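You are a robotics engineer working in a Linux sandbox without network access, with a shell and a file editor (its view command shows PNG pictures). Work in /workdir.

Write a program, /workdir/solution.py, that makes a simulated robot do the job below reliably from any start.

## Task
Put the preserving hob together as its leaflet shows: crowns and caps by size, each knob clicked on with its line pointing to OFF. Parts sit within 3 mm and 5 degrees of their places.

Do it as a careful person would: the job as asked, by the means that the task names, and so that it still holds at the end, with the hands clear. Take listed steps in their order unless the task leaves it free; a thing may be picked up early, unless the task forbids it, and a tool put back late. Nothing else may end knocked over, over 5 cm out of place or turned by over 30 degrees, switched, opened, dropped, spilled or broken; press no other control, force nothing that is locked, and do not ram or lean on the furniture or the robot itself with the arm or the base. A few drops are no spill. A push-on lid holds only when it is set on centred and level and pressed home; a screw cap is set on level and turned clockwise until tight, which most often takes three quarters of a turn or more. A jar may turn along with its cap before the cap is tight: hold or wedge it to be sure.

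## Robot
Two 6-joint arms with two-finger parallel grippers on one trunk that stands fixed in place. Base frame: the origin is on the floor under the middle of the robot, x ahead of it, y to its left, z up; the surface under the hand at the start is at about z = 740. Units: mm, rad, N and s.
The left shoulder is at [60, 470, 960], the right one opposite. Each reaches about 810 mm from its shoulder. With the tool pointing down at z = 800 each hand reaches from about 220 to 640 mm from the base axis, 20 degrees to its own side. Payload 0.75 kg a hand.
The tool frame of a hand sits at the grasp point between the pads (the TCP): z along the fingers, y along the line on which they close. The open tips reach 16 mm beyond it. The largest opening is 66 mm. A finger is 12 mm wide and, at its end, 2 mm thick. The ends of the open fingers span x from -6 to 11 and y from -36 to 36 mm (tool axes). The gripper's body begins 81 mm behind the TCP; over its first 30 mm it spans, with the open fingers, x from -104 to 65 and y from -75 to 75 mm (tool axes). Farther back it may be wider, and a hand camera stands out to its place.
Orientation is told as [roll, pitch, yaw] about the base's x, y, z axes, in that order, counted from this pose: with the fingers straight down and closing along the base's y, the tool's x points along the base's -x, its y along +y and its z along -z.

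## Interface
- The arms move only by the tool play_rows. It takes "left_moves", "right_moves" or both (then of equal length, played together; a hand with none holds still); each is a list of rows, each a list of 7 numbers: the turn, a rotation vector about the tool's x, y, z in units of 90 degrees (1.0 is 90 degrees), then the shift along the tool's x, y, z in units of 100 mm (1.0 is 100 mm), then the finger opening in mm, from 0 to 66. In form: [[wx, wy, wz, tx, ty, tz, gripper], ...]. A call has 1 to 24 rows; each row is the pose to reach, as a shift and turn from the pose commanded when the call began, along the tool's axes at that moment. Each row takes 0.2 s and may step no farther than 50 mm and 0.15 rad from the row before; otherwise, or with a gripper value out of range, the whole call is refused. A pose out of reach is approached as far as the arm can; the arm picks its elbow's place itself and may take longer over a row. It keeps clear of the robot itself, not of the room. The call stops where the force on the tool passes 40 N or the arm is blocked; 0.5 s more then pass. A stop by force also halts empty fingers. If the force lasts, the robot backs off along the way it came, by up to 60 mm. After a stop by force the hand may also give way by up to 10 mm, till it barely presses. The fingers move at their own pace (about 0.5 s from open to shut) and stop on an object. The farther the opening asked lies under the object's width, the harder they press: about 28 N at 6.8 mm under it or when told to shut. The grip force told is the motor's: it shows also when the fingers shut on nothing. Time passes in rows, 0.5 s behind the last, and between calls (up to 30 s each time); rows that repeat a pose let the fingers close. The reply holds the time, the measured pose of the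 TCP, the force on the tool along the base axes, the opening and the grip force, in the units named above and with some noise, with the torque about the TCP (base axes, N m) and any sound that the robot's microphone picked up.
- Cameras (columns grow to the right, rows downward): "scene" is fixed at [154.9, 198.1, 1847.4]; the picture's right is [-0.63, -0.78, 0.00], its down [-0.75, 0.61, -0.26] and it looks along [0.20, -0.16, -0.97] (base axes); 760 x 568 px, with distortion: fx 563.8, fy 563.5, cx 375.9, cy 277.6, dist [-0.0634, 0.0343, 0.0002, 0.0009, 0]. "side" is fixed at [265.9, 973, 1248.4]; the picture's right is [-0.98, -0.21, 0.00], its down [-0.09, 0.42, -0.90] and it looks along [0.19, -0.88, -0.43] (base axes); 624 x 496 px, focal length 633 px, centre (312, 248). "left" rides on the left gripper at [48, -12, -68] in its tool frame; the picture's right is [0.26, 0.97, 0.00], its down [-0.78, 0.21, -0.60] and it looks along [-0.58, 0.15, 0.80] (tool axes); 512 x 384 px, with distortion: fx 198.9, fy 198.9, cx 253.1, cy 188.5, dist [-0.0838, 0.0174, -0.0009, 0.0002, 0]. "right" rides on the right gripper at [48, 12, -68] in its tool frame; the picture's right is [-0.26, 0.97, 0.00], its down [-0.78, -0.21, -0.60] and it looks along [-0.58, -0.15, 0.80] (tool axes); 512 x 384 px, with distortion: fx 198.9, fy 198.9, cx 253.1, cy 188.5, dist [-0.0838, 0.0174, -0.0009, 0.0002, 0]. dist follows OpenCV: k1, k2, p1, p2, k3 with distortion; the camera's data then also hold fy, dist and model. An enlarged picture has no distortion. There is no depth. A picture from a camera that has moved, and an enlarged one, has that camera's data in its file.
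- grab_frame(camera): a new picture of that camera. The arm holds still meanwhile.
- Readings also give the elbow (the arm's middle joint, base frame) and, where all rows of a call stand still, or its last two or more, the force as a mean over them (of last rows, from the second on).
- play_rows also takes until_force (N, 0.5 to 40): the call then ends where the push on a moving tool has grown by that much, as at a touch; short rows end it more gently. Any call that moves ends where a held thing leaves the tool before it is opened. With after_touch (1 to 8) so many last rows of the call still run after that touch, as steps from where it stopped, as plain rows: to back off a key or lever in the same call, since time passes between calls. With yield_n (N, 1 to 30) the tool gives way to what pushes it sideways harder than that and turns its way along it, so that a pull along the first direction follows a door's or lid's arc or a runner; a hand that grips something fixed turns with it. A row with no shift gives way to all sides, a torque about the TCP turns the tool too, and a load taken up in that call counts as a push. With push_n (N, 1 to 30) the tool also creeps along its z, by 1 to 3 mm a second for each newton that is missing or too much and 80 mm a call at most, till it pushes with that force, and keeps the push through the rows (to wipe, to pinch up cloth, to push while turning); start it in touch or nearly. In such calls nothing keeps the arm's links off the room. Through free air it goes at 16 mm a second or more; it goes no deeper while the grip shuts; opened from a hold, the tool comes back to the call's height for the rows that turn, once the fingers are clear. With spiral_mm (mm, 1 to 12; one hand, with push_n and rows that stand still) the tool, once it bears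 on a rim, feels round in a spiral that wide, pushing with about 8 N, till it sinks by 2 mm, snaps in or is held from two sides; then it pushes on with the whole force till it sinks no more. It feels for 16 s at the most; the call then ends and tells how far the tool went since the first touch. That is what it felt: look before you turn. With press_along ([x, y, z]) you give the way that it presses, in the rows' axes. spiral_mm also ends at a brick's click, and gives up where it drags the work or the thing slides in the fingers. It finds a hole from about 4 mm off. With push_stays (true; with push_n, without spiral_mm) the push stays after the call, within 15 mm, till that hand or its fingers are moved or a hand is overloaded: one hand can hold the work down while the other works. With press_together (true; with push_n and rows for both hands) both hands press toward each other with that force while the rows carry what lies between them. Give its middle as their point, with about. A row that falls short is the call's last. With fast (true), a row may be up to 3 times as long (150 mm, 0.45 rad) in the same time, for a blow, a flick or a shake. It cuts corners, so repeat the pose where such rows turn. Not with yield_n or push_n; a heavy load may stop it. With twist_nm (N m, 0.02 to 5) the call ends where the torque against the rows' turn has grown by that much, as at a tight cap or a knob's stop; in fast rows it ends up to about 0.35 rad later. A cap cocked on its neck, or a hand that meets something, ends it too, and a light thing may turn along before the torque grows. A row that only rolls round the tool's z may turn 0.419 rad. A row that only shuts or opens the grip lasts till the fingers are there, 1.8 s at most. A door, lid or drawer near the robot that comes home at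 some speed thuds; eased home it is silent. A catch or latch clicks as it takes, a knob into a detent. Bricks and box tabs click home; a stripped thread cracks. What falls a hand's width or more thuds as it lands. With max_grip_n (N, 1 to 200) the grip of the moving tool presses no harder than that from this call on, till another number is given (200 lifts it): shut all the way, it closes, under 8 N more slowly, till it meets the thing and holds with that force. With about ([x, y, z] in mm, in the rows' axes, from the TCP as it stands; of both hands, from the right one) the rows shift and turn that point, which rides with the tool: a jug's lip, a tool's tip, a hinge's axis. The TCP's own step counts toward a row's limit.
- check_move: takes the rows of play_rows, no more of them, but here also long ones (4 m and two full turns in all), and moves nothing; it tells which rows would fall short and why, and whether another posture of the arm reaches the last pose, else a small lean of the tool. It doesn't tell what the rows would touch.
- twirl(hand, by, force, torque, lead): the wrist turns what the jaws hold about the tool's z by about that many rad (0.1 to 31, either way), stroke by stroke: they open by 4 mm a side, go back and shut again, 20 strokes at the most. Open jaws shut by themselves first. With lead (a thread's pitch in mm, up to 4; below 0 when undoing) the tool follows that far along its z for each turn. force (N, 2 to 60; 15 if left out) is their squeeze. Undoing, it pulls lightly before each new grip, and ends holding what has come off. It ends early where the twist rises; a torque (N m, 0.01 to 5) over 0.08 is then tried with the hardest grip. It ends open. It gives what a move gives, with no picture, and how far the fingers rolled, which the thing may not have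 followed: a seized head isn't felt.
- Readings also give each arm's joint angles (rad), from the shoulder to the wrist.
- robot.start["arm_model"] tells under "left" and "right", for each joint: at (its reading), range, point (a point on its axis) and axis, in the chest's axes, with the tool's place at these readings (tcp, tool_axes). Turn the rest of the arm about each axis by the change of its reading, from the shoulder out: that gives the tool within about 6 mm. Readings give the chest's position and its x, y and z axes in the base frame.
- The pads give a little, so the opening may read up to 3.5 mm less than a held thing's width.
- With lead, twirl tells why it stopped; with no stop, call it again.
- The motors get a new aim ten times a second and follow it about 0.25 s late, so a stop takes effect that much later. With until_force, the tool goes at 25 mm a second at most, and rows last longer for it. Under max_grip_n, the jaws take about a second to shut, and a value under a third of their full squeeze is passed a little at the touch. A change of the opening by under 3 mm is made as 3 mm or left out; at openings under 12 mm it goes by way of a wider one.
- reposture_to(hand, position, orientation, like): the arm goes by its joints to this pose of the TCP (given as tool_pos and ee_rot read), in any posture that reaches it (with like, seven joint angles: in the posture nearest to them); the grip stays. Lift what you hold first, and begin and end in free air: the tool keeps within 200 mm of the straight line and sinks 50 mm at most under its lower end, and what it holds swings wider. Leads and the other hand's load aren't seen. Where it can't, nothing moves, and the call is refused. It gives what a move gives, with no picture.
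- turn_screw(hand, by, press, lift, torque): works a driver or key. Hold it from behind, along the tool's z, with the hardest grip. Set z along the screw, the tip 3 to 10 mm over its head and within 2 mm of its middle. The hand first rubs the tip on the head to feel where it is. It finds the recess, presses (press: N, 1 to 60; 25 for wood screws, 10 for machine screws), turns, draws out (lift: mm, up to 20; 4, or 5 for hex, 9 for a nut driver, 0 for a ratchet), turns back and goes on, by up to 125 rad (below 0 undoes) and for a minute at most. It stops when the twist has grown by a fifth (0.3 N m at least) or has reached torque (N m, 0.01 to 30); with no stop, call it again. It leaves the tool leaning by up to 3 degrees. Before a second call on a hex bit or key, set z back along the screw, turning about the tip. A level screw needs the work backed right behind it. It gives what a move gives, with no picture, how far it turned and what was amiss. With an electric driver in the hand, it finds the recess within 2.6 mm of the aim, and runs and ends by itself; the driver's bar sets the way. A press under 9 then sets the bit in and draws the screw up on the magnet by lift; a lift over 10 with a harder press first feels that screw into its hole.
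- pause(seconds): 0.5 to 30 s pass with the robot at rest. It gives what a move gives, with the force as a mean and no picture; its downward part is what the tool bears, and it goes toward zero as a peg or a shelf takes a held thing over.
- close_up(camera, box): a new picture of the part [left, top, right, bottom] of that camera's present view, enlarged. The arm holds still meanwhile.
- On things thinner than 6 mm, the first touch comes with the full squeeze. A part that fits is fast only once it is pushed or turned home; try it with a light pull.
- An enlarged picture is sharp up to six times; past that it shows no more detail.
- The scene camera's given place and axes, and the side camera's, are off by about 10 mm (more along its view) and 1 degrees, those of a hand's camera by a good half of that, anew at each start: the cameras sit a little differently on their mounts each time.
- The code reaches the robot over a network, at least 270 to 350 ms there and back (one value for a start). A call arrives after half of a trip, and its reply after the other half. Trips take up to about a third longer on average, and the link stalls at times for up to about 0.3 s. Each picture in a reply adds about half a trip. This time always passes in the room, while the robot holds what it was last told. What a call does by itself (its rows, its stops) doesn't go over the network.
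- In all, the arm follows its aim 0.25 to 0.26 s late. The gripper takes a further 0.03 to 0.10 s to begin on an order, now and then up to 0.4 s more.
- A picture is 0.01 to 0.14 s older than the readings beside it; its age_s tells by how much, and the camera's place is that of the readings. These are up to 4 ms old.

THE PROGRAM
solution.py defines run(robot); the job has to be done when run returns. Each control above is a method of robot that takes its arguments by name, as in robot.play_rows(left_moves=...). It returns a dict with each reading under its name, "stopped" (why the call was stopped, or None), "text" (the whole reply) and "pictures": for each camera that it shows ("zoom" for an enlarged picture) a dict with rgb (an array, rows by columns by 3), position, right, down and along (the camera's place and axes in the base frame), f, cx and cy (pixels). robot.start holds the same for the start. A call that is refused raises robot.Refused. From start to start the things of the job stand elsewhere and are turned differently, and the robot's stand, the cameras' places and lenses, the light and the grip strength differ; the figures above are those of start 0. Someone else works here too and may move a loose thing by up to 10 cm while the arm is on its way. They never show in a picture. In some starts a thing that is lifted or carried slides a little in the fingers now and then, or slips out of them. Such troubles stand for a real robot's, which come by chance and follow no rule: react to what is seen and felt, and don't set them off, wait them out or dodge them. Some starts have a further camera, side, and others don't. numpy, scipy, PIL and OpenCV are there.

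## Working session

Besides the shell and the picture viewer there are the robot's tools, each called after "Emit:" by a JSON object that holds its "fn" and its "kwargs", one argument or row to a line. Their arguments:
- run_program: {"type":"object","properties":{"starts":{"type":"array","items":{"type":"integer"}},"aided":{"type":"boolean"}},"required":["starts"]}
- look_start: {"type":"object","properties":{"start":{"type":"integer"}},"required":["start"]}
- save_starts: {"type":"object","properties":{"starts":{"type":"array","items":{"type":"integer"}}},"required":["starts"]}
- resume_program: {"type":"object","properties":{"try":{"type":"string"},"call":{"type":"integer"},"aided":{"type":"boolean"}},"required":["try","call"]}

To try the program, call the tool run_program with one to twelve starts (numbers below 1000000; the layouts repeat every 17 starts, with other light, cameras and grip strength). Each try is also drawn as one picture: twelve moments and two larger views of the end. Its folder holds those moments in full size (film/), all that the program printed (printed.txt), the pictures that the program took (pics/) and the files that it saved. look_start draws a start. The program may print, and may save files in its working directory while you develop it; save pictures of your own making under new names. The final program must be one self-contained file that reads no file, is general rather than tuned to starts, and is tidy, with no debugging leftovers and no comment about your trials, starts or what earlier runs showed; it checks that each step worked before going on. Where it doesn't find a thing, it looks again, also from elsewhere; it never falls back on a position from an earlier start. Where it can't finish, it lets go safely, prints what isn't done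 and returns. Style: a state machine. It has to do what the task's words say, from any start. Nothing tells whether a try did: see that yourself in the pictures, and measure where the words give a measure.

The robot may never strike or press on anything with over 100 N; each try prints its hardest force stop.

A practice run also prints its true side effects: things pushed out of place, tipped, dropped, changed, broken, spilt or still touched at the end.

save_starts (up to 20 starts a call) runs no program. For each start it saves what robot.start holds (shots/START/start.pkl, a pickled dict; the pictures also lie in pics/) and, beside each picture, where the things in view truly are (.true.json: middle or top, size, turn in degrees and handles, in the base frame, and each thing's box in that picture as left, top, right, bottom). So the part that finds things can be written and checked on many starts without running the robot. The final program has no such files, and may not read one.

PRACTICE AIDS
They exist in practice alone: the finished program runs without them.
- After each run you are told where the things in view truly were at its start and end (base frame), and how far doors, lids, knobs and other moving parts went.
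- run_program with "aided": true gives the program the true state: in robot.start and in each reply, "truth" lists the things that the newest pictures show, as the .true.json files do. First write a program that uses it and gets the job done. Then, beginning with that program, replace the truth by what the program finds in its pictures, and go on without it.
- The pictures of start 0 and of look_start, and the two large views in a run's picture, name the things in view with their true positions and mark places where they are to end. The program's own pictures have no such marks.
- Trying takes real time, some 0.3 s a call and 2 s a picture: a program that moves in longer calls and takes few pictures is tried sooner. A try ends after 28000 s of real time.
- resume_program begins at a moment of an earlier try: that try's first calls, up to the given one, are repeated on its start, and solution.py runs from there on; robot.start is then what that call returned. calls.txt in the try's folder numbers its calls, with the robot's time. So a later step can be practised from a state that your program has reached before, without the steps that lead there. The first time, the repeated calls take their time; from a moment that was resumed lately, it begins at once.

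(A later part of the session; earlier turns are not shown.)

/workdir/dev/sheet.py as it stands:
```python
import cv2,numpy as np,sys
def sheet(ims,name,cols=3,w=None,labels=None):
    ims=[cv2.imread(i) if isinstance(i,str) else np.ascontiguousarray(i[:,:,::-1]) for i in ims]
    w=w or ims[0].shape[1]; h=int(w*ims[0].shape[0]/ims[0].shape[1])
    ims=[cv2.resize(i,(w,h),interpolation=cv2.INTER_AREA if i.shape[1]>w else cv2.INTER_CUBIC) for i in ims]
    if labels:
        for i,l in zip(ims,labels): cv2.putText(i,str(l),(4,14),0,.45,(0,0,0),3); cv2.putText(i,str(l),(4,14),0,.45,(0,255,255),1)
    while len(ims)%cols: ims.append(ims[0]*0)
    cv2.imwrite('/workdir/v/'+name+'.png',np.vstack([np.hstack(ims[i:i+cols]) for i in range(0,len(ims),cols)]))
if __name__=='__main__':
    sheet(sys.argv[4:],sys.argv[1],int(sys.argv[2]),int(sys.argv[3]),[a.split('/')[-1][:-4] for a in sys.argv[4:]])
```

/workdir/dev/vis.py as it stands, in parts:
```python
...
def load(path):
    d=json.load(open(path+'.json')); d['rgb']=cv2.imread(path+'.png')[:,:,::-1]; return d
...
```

View /workdir/v/a.png

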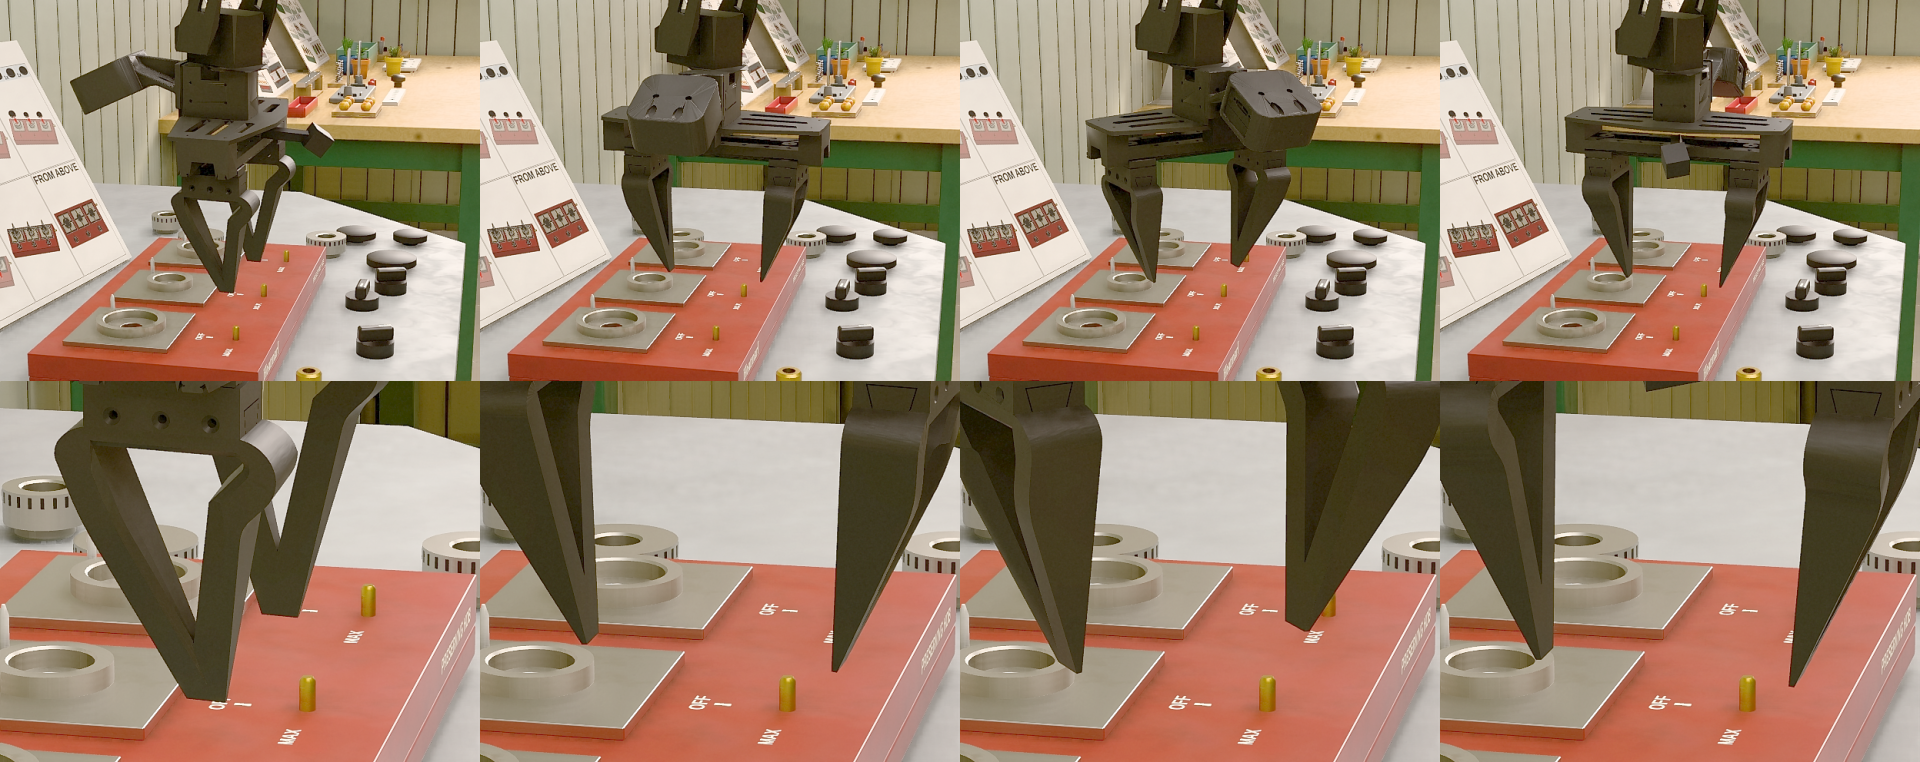

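View /workdir/v/b.png

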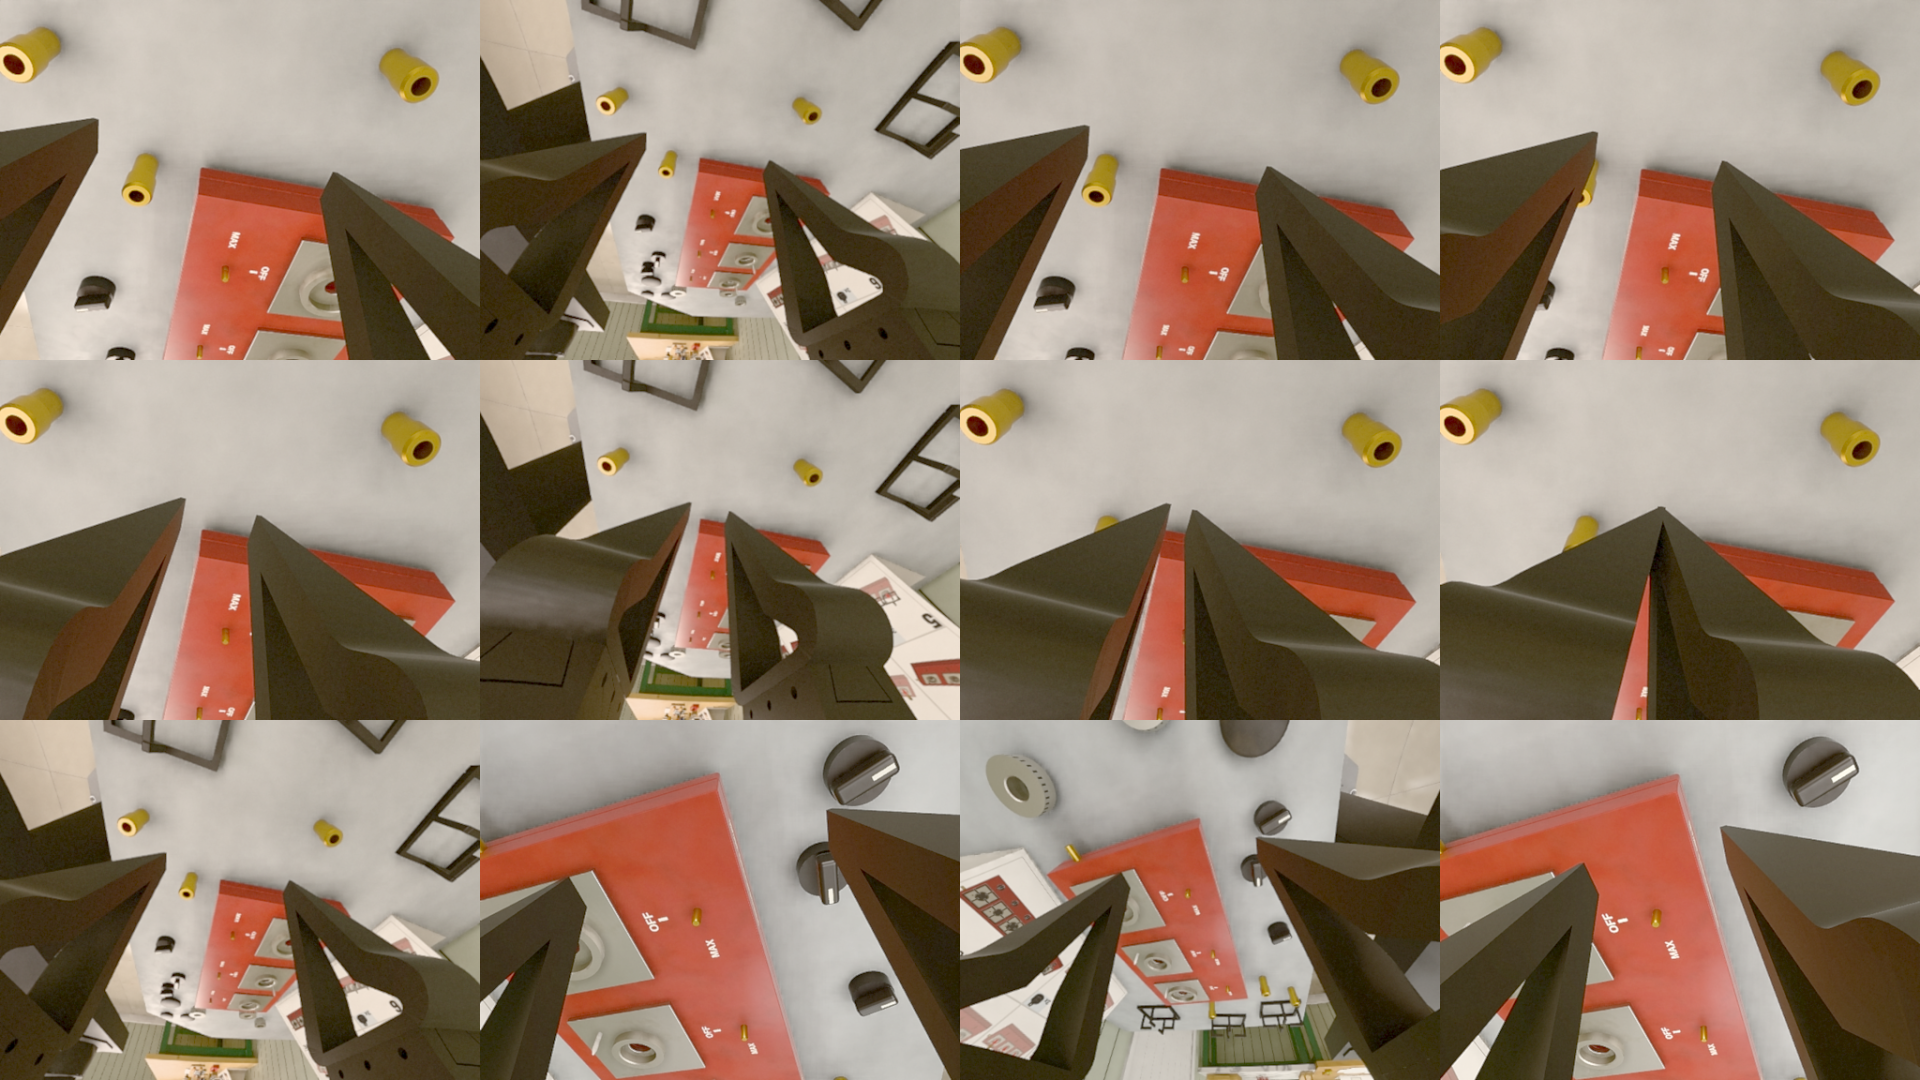

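```bash
cd /workdir/dev; python3 -c "
import pickle,glob
from sheet import *
st,log=pickle.load(open(glob.glob('../runs/006*/log.pkl')[0],'rb'))
P=[(k['camera'],list(r['pictures'].values())[0]) for n,k,r,c in log if n in('grab_frame','close_up')]
G=lambda i:(255*(i/255.)**.45).astype(np.uint8)
S=[p for c,p in P if c!='side']
print({k:v for k,v in S[0].items() if k!='rgb'})
sheet([G(S[i]['rgb']) for i in (0,4,1,5)],'a',2,1024)
S=[p for c,p in P if c=='side'][1:]
sheet([G(S[i]['rgb']) for i in (0,6)],'b',2,936); print(S[0]['f'],S[6]['f'],S[0]['position'],S[0]['along'])
"
```

```text
{'position': array([387.9, 297.6, 970.1]), 'right': array([0.9697, 0.2444, 0.0022]), 'down': array([ 0.1923, -0.7688,  0.6099]), 'along': array([ 0.1508, -0.591 , -0.7924]), 'f': 376.1, 'cx': 249.9, 'cy': 217.3, 'age_s': 0.028}
1404.6 1404.6 [ 239.4  965.  1111.5] [ 0.2154 -0.9388 -0.2687]
```

View /workdir/v/a.png

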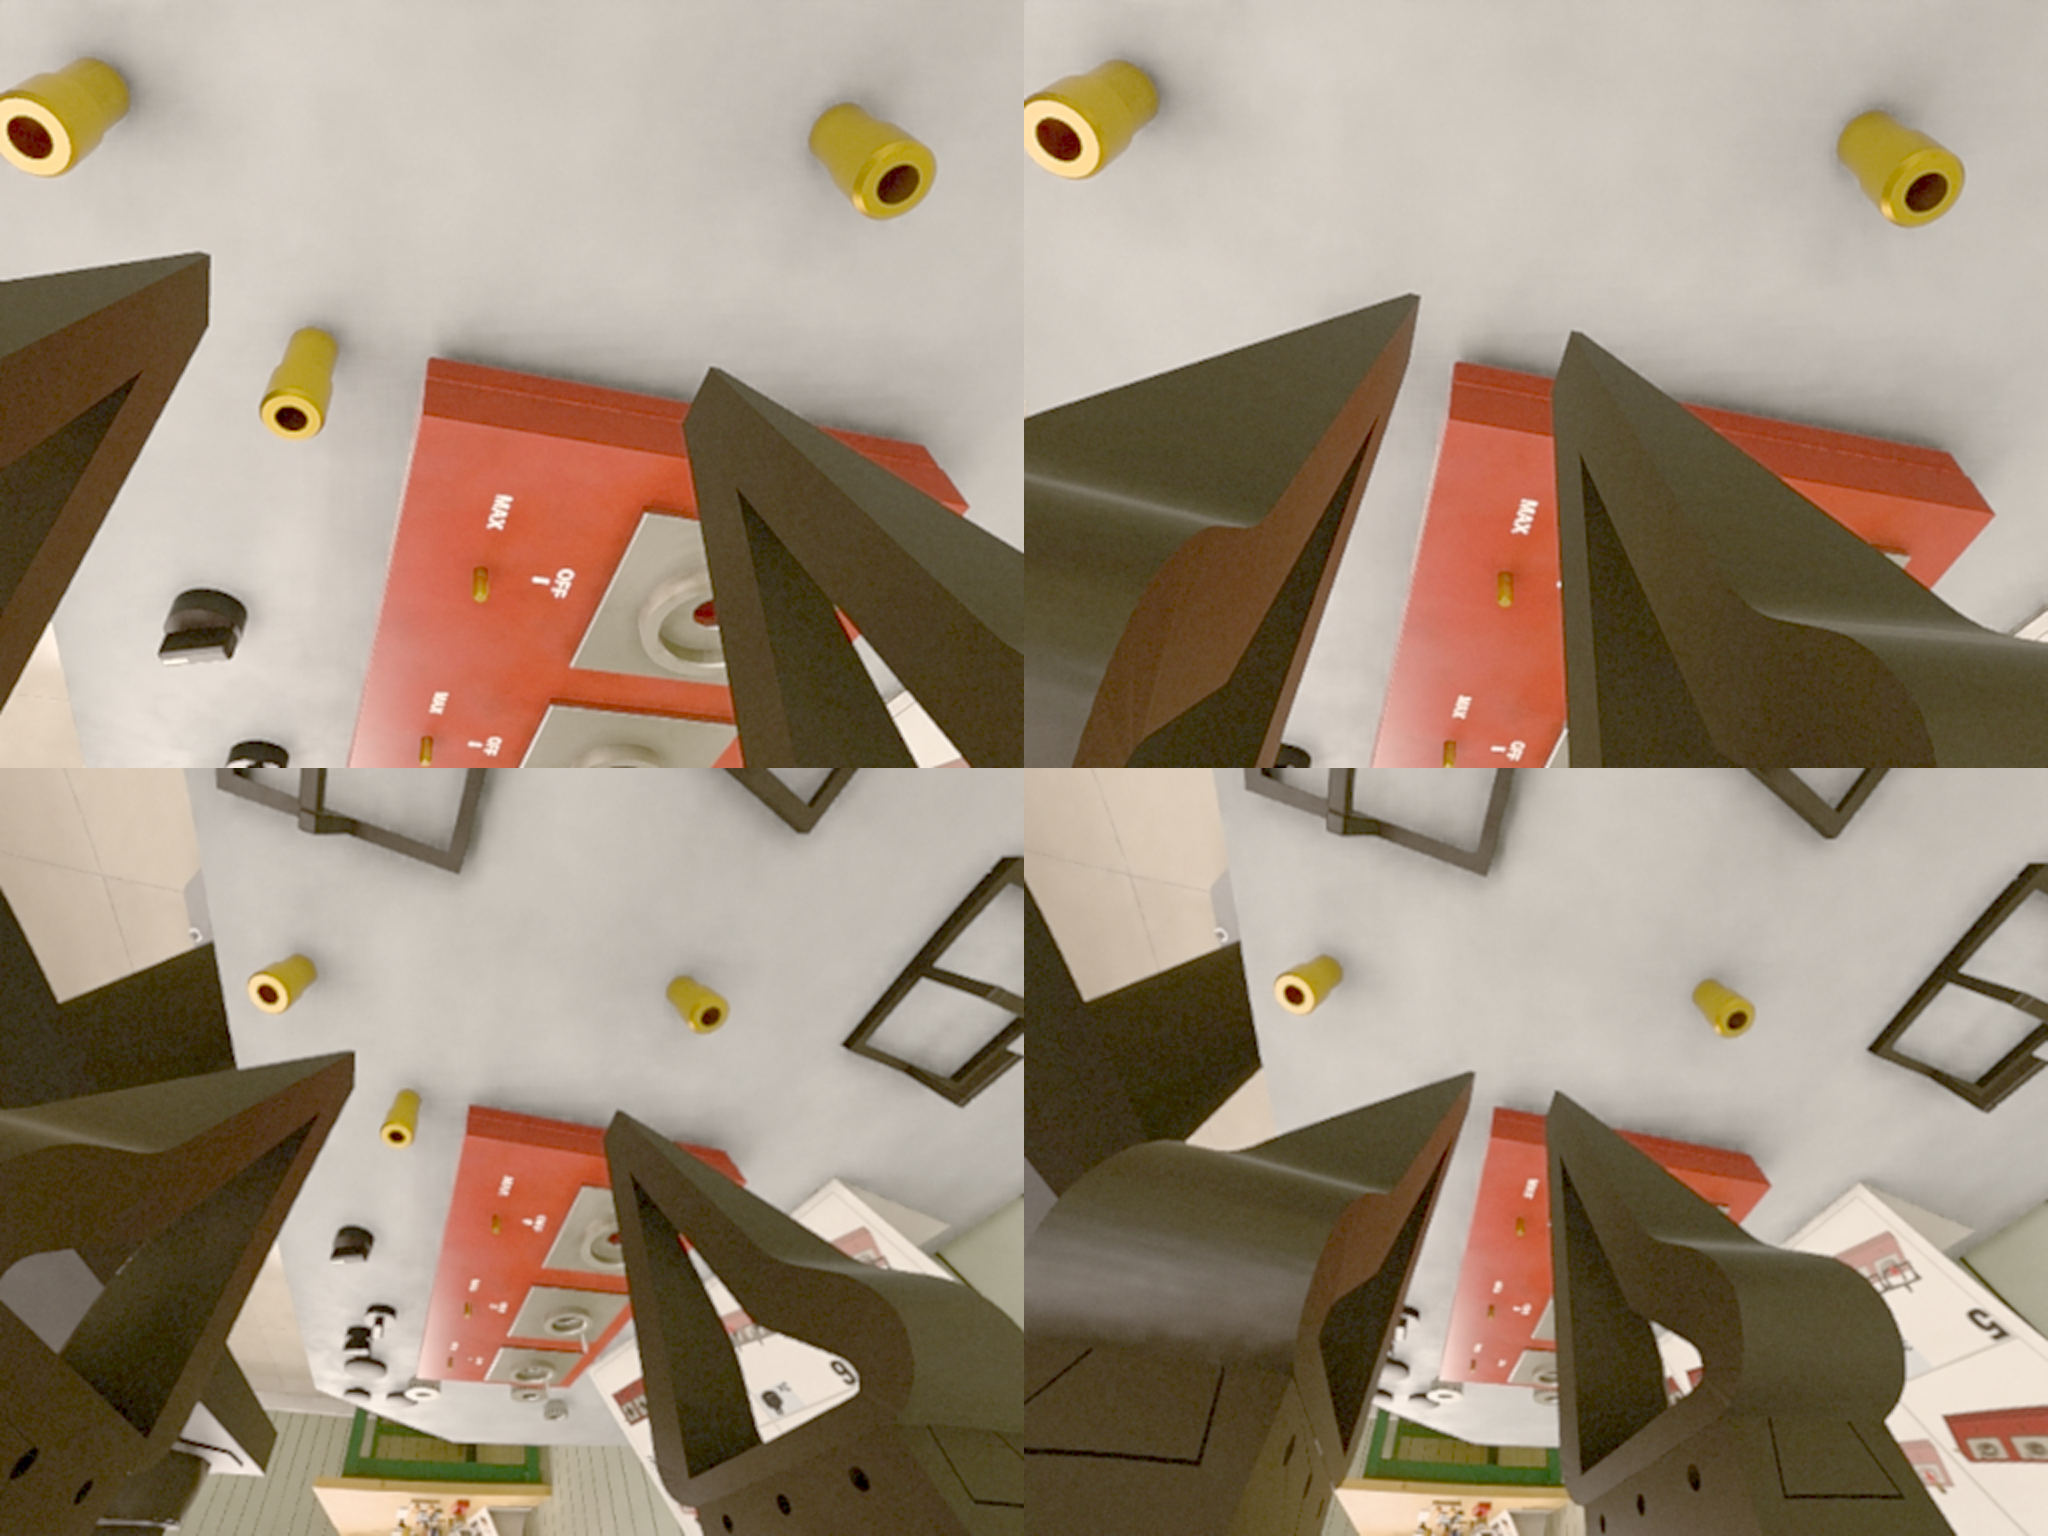

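View /workdir/v/b.png

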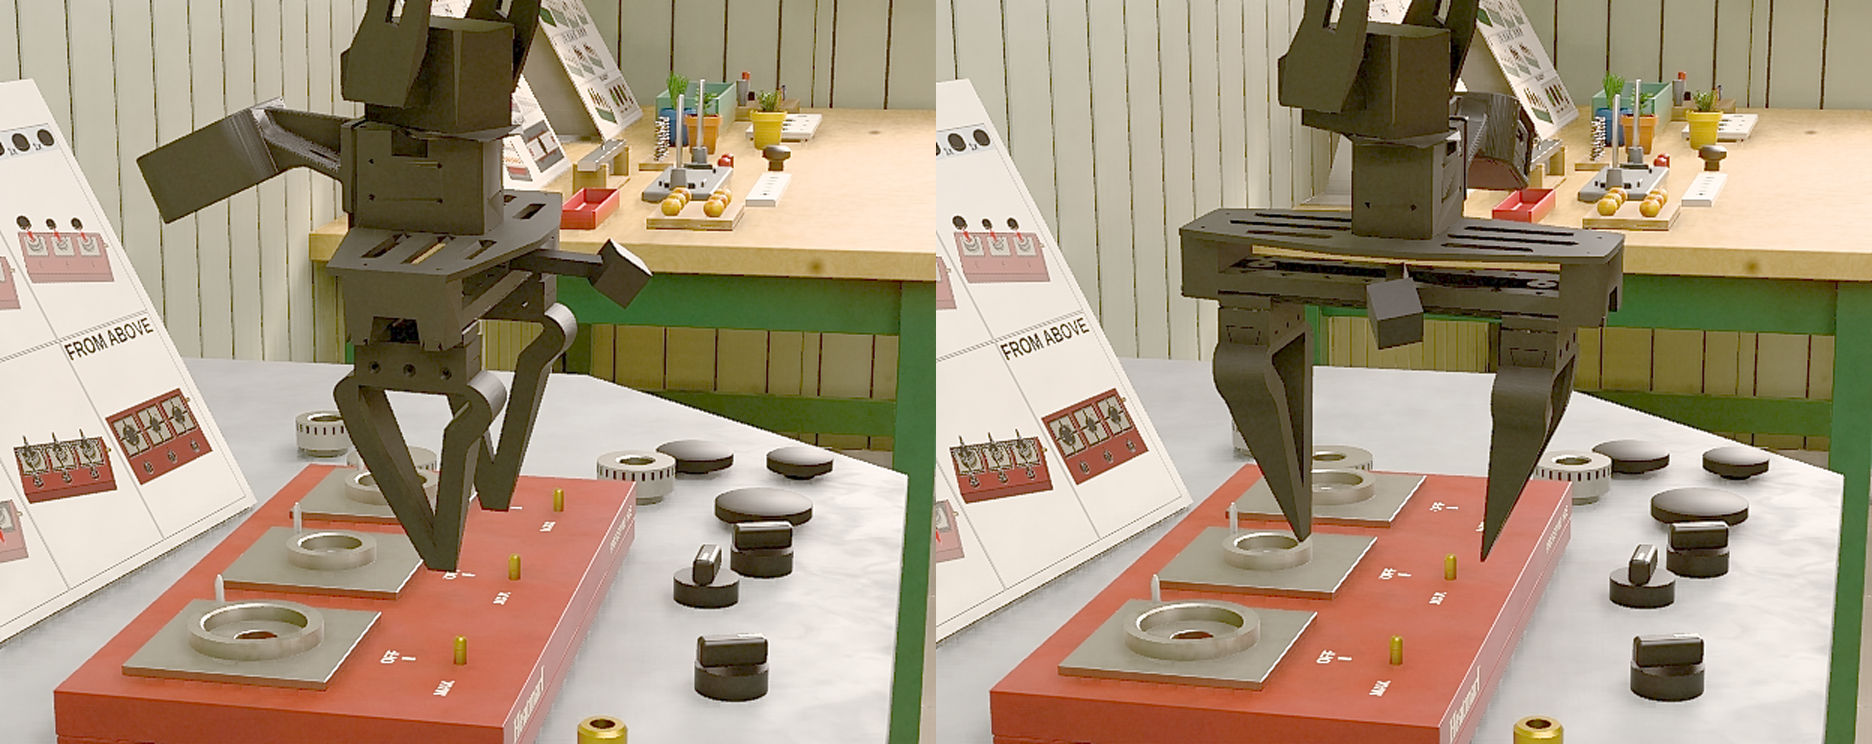

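```bash
cd /workdir; ls; ls dev runs v | head -100; cat dev/kin.py dev/base.py
```

```text
dev
pics
runs
shots
solution.py
start0
v
dev:
base.py
cal.pkl
cal1.py
cal13.pkl
cal2.py
e1.py
e2.py
e3.py
fixedcams.pkl
geo1.py
geo2.py
hobfit0.py
kin.py
sheet.py
vis.py

runs:
002_start2
003_start13
004_start13
005_start12
005_start4
005_start6
005_start9
006_start6

v:
a.png
b.png
hob.png
leaf.png
parts.png
scenes0.png
scenes12.png
scenes6.png
sidehob.png
import numpy as np
from scipy.spatial.transform import Rotation as Rot
def rx(a): c,s=np.cos(a),np.sin(a); return np.array([[1,0,0],[0,c,-s],[0,s,c]])
def ry(a): c,s=np.cos(a),np.sin(a); return np.array([[c,0,s],[0,1,0],[-s,0,c]])
def rz(a): c,s=np.cos(a),np.sin(a); return np.array([[c,-s,0],[s,c,0],[0,0,1]])
SH={'left':np.array([60.,470.,960.]),'right':np.array([60.,-470.,960.])}
L1,L2,L3=305.9,299.5,199.7
R0=np.diag([-1.,1.,-1.])
TOOL=ry(np.pi/2)
def chain(h,q):
    A=rz(q[0]); B=A@ry(q[1]); C=B@ry(q[2]); D=C@rx(q[3]); E=D@ry(q[4]); F=E@rx(q[5])
    e=SH[h]+B[:,0]*L1; w=e+C[:,0]*L2; t=w+F[:,0]*L3
    return F@TOOL,t,np.array([A[:,2],A[:,1],A[:,1],C[:,0],D[:,1],E[:,0]]),np.array([SH[h],SH[h],e,w,w,w])
def fk(h,q): return chain(h,q)[:2]
def ik(h,R,p):
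    d=p-L3*R[:,2]-SH[h]; r=np.hypot(d[0],d[1]); n=np.hypot(r,d[2])
    q2=np.arccos(np.clip((n*n-L1*L1-L2*L2)/(2*L1*L2),-1,1)); q0=np.arctan2(d[1],d[0])
    q1=-np.arctan2(d[2],r)-np.arctan2(L2*np.sin(q2),L1+L2*np.cos(q2))
    M=(rz(q0)@ry(q1+q2)).T@R@TOOL.T
    return np.array([q0,q1,q2,np.arctan2(M[1,0],-M[2,0]),np.arccos(np.clip(M[0,0],-1,1)),np.arctan2(M[0,1],M[0,2])])
def pose(r,h): return Rot.from_euler('xyz',r[h+'_ee_rot']).as_matrix()@R0, np.array(r[h+'_tool_pos'],float)
import numpy as np, cv2, pickle, time
from scipy.spatial.transform import Rotation as Rot
R0=np.diag([-1.,1.,-1.])
SH={'left':np.array([60.,470.,960.]),'right':np.array([60.,-470.,960.])}
def rv(v): return Rot.from_rotvec(v).as_matrix()
def lg(R): return Rot.from_matrix(R).as_rotvec()
def ori(yaw,tilt): return rv([0,0,yaw])@rv([0,-tilt,0])@R0
def azim(h,p): return np.arctan2(p[1]-SH[h][1],p[0]-SH[h][0])
class Rig:
    def __init__(s,robot):
        s.r=robot; s.last=robot.start; s.log=[]
        s.cmd={h:s.pose(h) for h in SH}; s.grip={h:66. for h in SH}
    def pose(s,h):
        return Rot.from_euler('xyz',s.last[h+'_ee_rot']).as_matrix()@R0, np.array(s.last[h+'_tool_pos'],float)
    def call(s,name,**k):
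        r=getattr(s.r,name)(**k)
        if 'left_tool_pos' in r: s.last=r
        s.log.append((name,k,r,{h:(s.cmd[h][0].copy(),s.cmd[h][1].copy()) for h in SH}))
        return r
    def rows(s,h,poses):
        R,p=s.cmd[h]
        return [[*(lg(R.T@Rk)/(np.pi/2)),*(R.T@(pk-p)/100),s.grip[h]] for Rk,pk in poses]
    def play(s,h,poses,**k):
        for i in range(0,len(poses),24):
            ch=poses[i:i+24]
            rows=[[float(x) for x in r] for r in s.rows(h,ch)]
            s.cmd[h]=ch[-1]
            r=s.call('play_rows',**{h+'_moves':rows},**k)
            if r['stopped']: print('STOP',r['stopped']); break
        return r
    def path(s,h,R,p,step=35,turn=0.12,polar=True):
        Ra,pa=s.cmd[h]; p=np.array(p,float)
        if polar:
            a0,a1=azim(h,pa),azim(h,p); r0,r1=np.hypot(*(pa-SH[h])[:2]),np.hypot(*(p-SH[h])[:2])
            ea=Rot.from_matrix(rv([0,0,-a0])@Ra@R0).as_euler('xyz'); eb=Rot.from_matrix(rv([0,0,-a1])@R@R0).as_euler('xyz')
            def f(t):
                a=a0+(a1-a0)*t; r=r0+(r1-r0)*t
                return rv([0,0,a])@Rot.from_euler('xyz',ea+(eb-ea)*t).as_matrix()@R0, np.array([SH[h][0]+r*np.cos(a),SH[h][1]+r*np.sin(a),pa[2]+(p[2]-pa[2])*t])
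        else:
            w=lg(Ra.T@R); f=lambda t:(Ra@rv(w*t),pa+(p-pa)*t)
        n=1
        while True:
            P=[f(i/n) for i in range(n+1)]
            if all(np.linalg.norm(b[1]-a[1])<=step and np.linalg.norm(lg(a[0].T@b[0]))<=turn for a,b in zip(P,P[1:])): return P[1:]
            n+=1
    def go(s,h,R,p,hold=0,step=35,polar=True,**k):
        P=s.path(h,R,p,step=step,polar=polar); return s.play(h,P+[P[-1]]*hold,**k)
    def err(s,h):
        R,p=s.pose(h); Rc,pc=s.cmd[h]
        return np.round(p-pc,1), np.round(np.degrees(lg(R@Rc.T)),2)
    def save(s,name='log.pkl'):
        pickle.dump((s.r.start,s.log),open(name,'wb'))
def park(g,h):
    p=np.array([40,np.sign(SH[h][1])*200,1000.]); return g.go(h,ori(azim(h,p),0),p)
def mintilt(h,p,reach=585):
    for t in np.radians(np.arange(0,60,1.)):
        d=np.hypot(np.hypot(*(np.array(p)-SH[h])[:2])-200*np.sin(t),p[2]+200*np.cos(t)-960)
        if d<=reach: return t
    return None
```

```bash
cd /workdir; cat dev/vis.py dev/hobfit0.py dev/sheet.py
```

```text
import numpy as np, cv2, json
from scipy.spatial.transform import Rotation as Rot
from scipy.optimize import least_squares
def rv(v): return Rot.from_rotvec(v).as_matrix()
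def lg(R): return Rot.from_matrix(R).as_rotvec()
def load(path):
    d=json.load(open(path+'.json')); d['rgb']=cv2.imread(path+'.png')[:,:,::-1]; return d
class View:
    def __init__(s,pic):
        s.rgb=np.ascontiguousarray(pic['rgb']); s.img=s.rgb.astype(np.float32)
        U,_,V=np.linalg.svd(np.array([pic['right'],pic['down'],pic['along']],float).T); s.R=U@V
        s.p=np.array(pic['position'],float); s.f=np.array([pic['f'],pic.get('fy',pic['f'])]); s.c=np.array([pic['cx'],pic['cy']])-.5
        s.dist=np.array(pic.get('dist',np.zeros(5)),float); s.h,s.w=s.rgb.shape[:2]
    def px(s,P,pose=None):
        R,p=pose or (s.R,s.p)
        Q=(np.asarray(P,float)-p)@R; z=np.maximum(Q[...,2],1e-3); x=Q[...,0]/z; y=Q[...,1]/z
        if s.dist.any():
            k1,k2,p1,p2,k3=s.dist; r=np.minimum(x*x+y*y,6); g=1+r*(k1+r*(k2+r*k3))
            x,y=x*g+2*p1*x*y+p2*(r+2*x*x), y*g+p1*(r+2*y*y)+2*p2*x*y
        return np.stack([x,y],-1)*s.f+s.c
    def ray(s,uv,pose=None):
        R,p=pose or (s.R,s.p)
        K=np.array([[s.f[0],0,s.c[0]],[0,s.f[1],s.c[1]],[0,0,1]])
        q=cv2.undistortPointsIter(np.array(uv,float).reshape(-1,1,2),K,s.dist,None,None,(3,30,1e-9)).reshape(-1,2)
        return np.c_[q,np.ones(len(q))]@R.T
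    def hit(s,uv,z,pose=None):
        R,p=pose or (s.R,s.p); d=s.ray(uv,pose); return p+d*((z-p[2])/d[:,2])[:,None]
def profiles(v,uv,n,reach,wide=1.5):
    t=np.c_[-n[:,1],n[:,0]]; s=np.arange(-reach-3,reach+3.1,1.)
    acc=0
    for o in (-wide,0,wide):
        G=(uv+o*t)[:,None]+s[None,:,None]*n[:,None]
        acc=acc+cv2.remap(v.img,G[...,0].astype(np.float32),G[...,1].astype(np.float32),cv2.INTER_LINEAR,borderMode=cv2.BORDER_REPLICATE)
    return s,acc/3
def seg(A,B,n):
    A,B=np.array(A,float),np.array(B,float); t=(np.arange(n)+.5)/n
    return A+(B-A)*t[:,None], np.tile((B-A)/np.linalg.norm(B-A),(n,1))
def square(c,hx,hy,z,nx,ny):
    C=[(c[0]-hx,c[1]-hy,z),(c[0]+hx,c[1]-hy,z),(c[0]+hx,c[1]+hy,z),(c[0]-hx,c[1]+hy,z)]
    S=[seg(C[i],C[(i+1)%4],(nx,ny)[i%2]) for i in range(4)]
    return np.vstack([a for a,b in S]),np.vstack([b for a,b in S])
def circle(c,r,z,n=40):
    a=np.arange(n)*2*np.pi/n
    return np.c_[c[0]+r*np.cos(a),c[1]+r*np.sin(a),np.full(n,z)],np.c_[-np.sin(a),np.cos(a),0*a]
def draw(v,P,pose=None,k=1,col=(0,255,0),im=None):
    if im is None: im=cv2.resize(v.rgb,None,fx=k,fy=k,interpolation=cv2.INTER_CUBIC)
    for u in v.px(P,pose):
        if abs(u).max()<3000: cv2.circle(im,tuple(int(x) for x in ((u+.5)*k-.5)*16),8,col,-1,cv2.LINE_AA,4)
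    return im
from vis import *
ZT=782
def hobmodel(c,cam):
    P,T,K=[],[],[]
    for k in (-1,0,1):
        p,t=square((c[0]+30,c[1]+125*k),47,47,ZT+5,14,14); P.append(p);T.append(t);K+=[0]*len(p)
    for z in (ZT,748):
        p,t=square(c,100,195,z,24,48); o=np.cross(t,[0,0,1]); facing=((cam-p)*o).sum(1)>0
        m=facing if z==748 else ~facing
        P.append(p[m]);T.append(t[m]);K+=[1]*m.sum()
    return np.vstack(P),np.vstack(T),np.array(K)
def fit(v,c,pose,reaches=(40,30,20,10,5,3),pivot=None):
    R,p=pose; R_0,p_0=pose
    x=np.zeros(6)
    piv=pivot if pivot is not None else p_0
    mk=lambda x:(rv(x[:3])@R_0,piv+rv(x[:3])@(p_0-piv)+x[3:])
    for reach in reaches:
        pose=mk(x); P,T,K=hobmodel(c,pose[1]); uv=v.px(P,pose); d=v.px(P+T*.5,pose)-uv; d/=np.linalg.norm(d,axis=1)[:,None]+1e-9
        n=np.c_[-d[:,1],d[:,0]]
        ok=(uv[:,0]>5)&(uv[:,0]<v.w-5)&(uv[:,1]>5)&(uv[:,1]<v.h-5)&((P-pose[1])@pose[0][:,2]>20)
        P,K,uv,n=P[ok],K[ok],uv[ok],n[ok]
        s,pr=profiles(v,uv,n,reach)
        red=(pr[...,0]-pr[...,1])/(pr[...,0]+pr[...,1]+20); lum=pr.max(-1)
        sg=np.where(K==0,1,-1)[:,None]
        stepv=(red[:,6:]-red[:,:-6])*sg*(np.minimum(lum[:,6:],lum[:,:-6])>45)
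        lin=np.where((K==0)[:,None],-pr[...,1]+.2*pr[...,0],pr[...,1]-pr[...,0]); g=(lin[:,4:-2]-lin[:,2:-4])
        sc=g*(stepv>.12)*np.exp(-.5*(s[3:-3]/(reach+1))**2); j=sc.argmax(1); i=np.arange(len(j)); good=(sc[i,j]>10)&(j>0)&(j<sc.shape[1]-1)
        j=np.clip(j,1,sc.shape[1]-2); a,b,cc=g[i,j-1],g[i,j],g[i,j+1]; off=s[3:-3][j]+np.clip(.5*(a-cc)/(a-2*b+cc-1e-6),-1,1)
        P,n,q=P[good],n[good],(uv+n*off[:,None])[good]
        f=lambda x:((v.px(P,mk(x))-q)*n).sum(1)
        for it in range(6):
            e=f(x); J=np.stack([(f(x+np.eye(6)[k]*1e-4)-e)/1e-4 for k in range(6)],1)
            w=1/(1+(e/(reach/6))**2); W=np.diag([1/.1**2]*3+[1/10**2]*3)*(reach/3)**2
            x=x-np.linalg.solve(J.T@(J*w[:,None])+W,J.T@(w*e)+W@x)
    e=f(x); inl=abs(e)<1
    return mk(x),inl.sum(),len(e),np.sqrt(np.mean(e[inl]**2)),P[inl],np.sqrt(np.diag(np.linalg.inv(J.T@(J*w[:,None])+W)))*.4
if __name__=='__main__':
    import pickle
    from sheet import sheet
    st,log=pickle.load(open('../runs/004_start13/log.pkl','rb'))
    ims=[];out=[];np.set_printoptions(suppress=True,linewidth=200,precision=2)
    for n,k,r,c in log:
        if n=='play_rows': last=r
        if n!='grab_frame' or k['camera']=='scene': continue
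        h=k['camera']; v=View(r['pictures'][h]); tcp=np.array(last[h+'_tool_pos'])
        pose,a,b,rms,P,sd=fit(v,(503,60),(v.R,v.p),pivot=tcp)
        Rt=Rot.from_euler('xyz',last[h+'_ee_rot']).as_matrix()@np.diag([-1,1,-1])
        dR=pose[0]@v.R.T; dt=pose[1]+dR@(tcp-v.p)-tcp
        print(len(ims),h,np.array(last[h+'_joint angles'])[[0,1,3,4,5,6]],a,b,round(rms,2),'rot',np.degrees(lg(dR)),'tool',np.degrees(Rt.T@lg(dR)),'dt',dt,'sd',np.degrees(sd[:3].max()).round(2),sd[3:].max().round(2))
        ims.append(draw(v,P,pose)); out.append((h,last,v.R,v.p,pose,a,sd))
    sheet([ims[i] for i in (1,5,6,7,9,12,21,25,26,27,34,35)],'a',3,512)
    pickle.dump((st['arm_model'],out),open('cal13.pkl','wb'))
import cv2,numpy as np,sys
def sheet(ims,name,cols=3,w=None,labels=None):
    ims=[cv2.imread(i) if isinstance(i,str) else np.ascontiguousarray(i[:,:,::-1]) for i in ims]
    w=w or ims[0].shape[1]; h=int(w*ims[0].shape[0]/ims[0].shape[1])
    ims=[cv2.resize(i,(w,h),interpolation=cv2.INTER_AREA if i.shape[1]>w else cv2.INTER_CUBIC) for i in ims]
    if labels:
        for i,l in zip(ims,labels): cv2.putText(i,str(l),(4,14),0,.45,(0,0,0),3); cv2.putText(i,str(l),(4,14),0,.45,(0,255,255),1)
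    while len(ims)%cols: ims.append(ims[0]*0)
    cv2.imwrite('/workdir/v/'+name+'.png',np.vstack([np.hstack(ims[i:i+cols]) for i in range(0,len(ims),cols)]))
if __name__=='__main__':
    sheet(sys.argv[4:],sys.argv[1],int(sys.argv[2]),int(sys.argv[3]),[a.split('/')[-1][:-4] for a in sys.argv[4:]])
```

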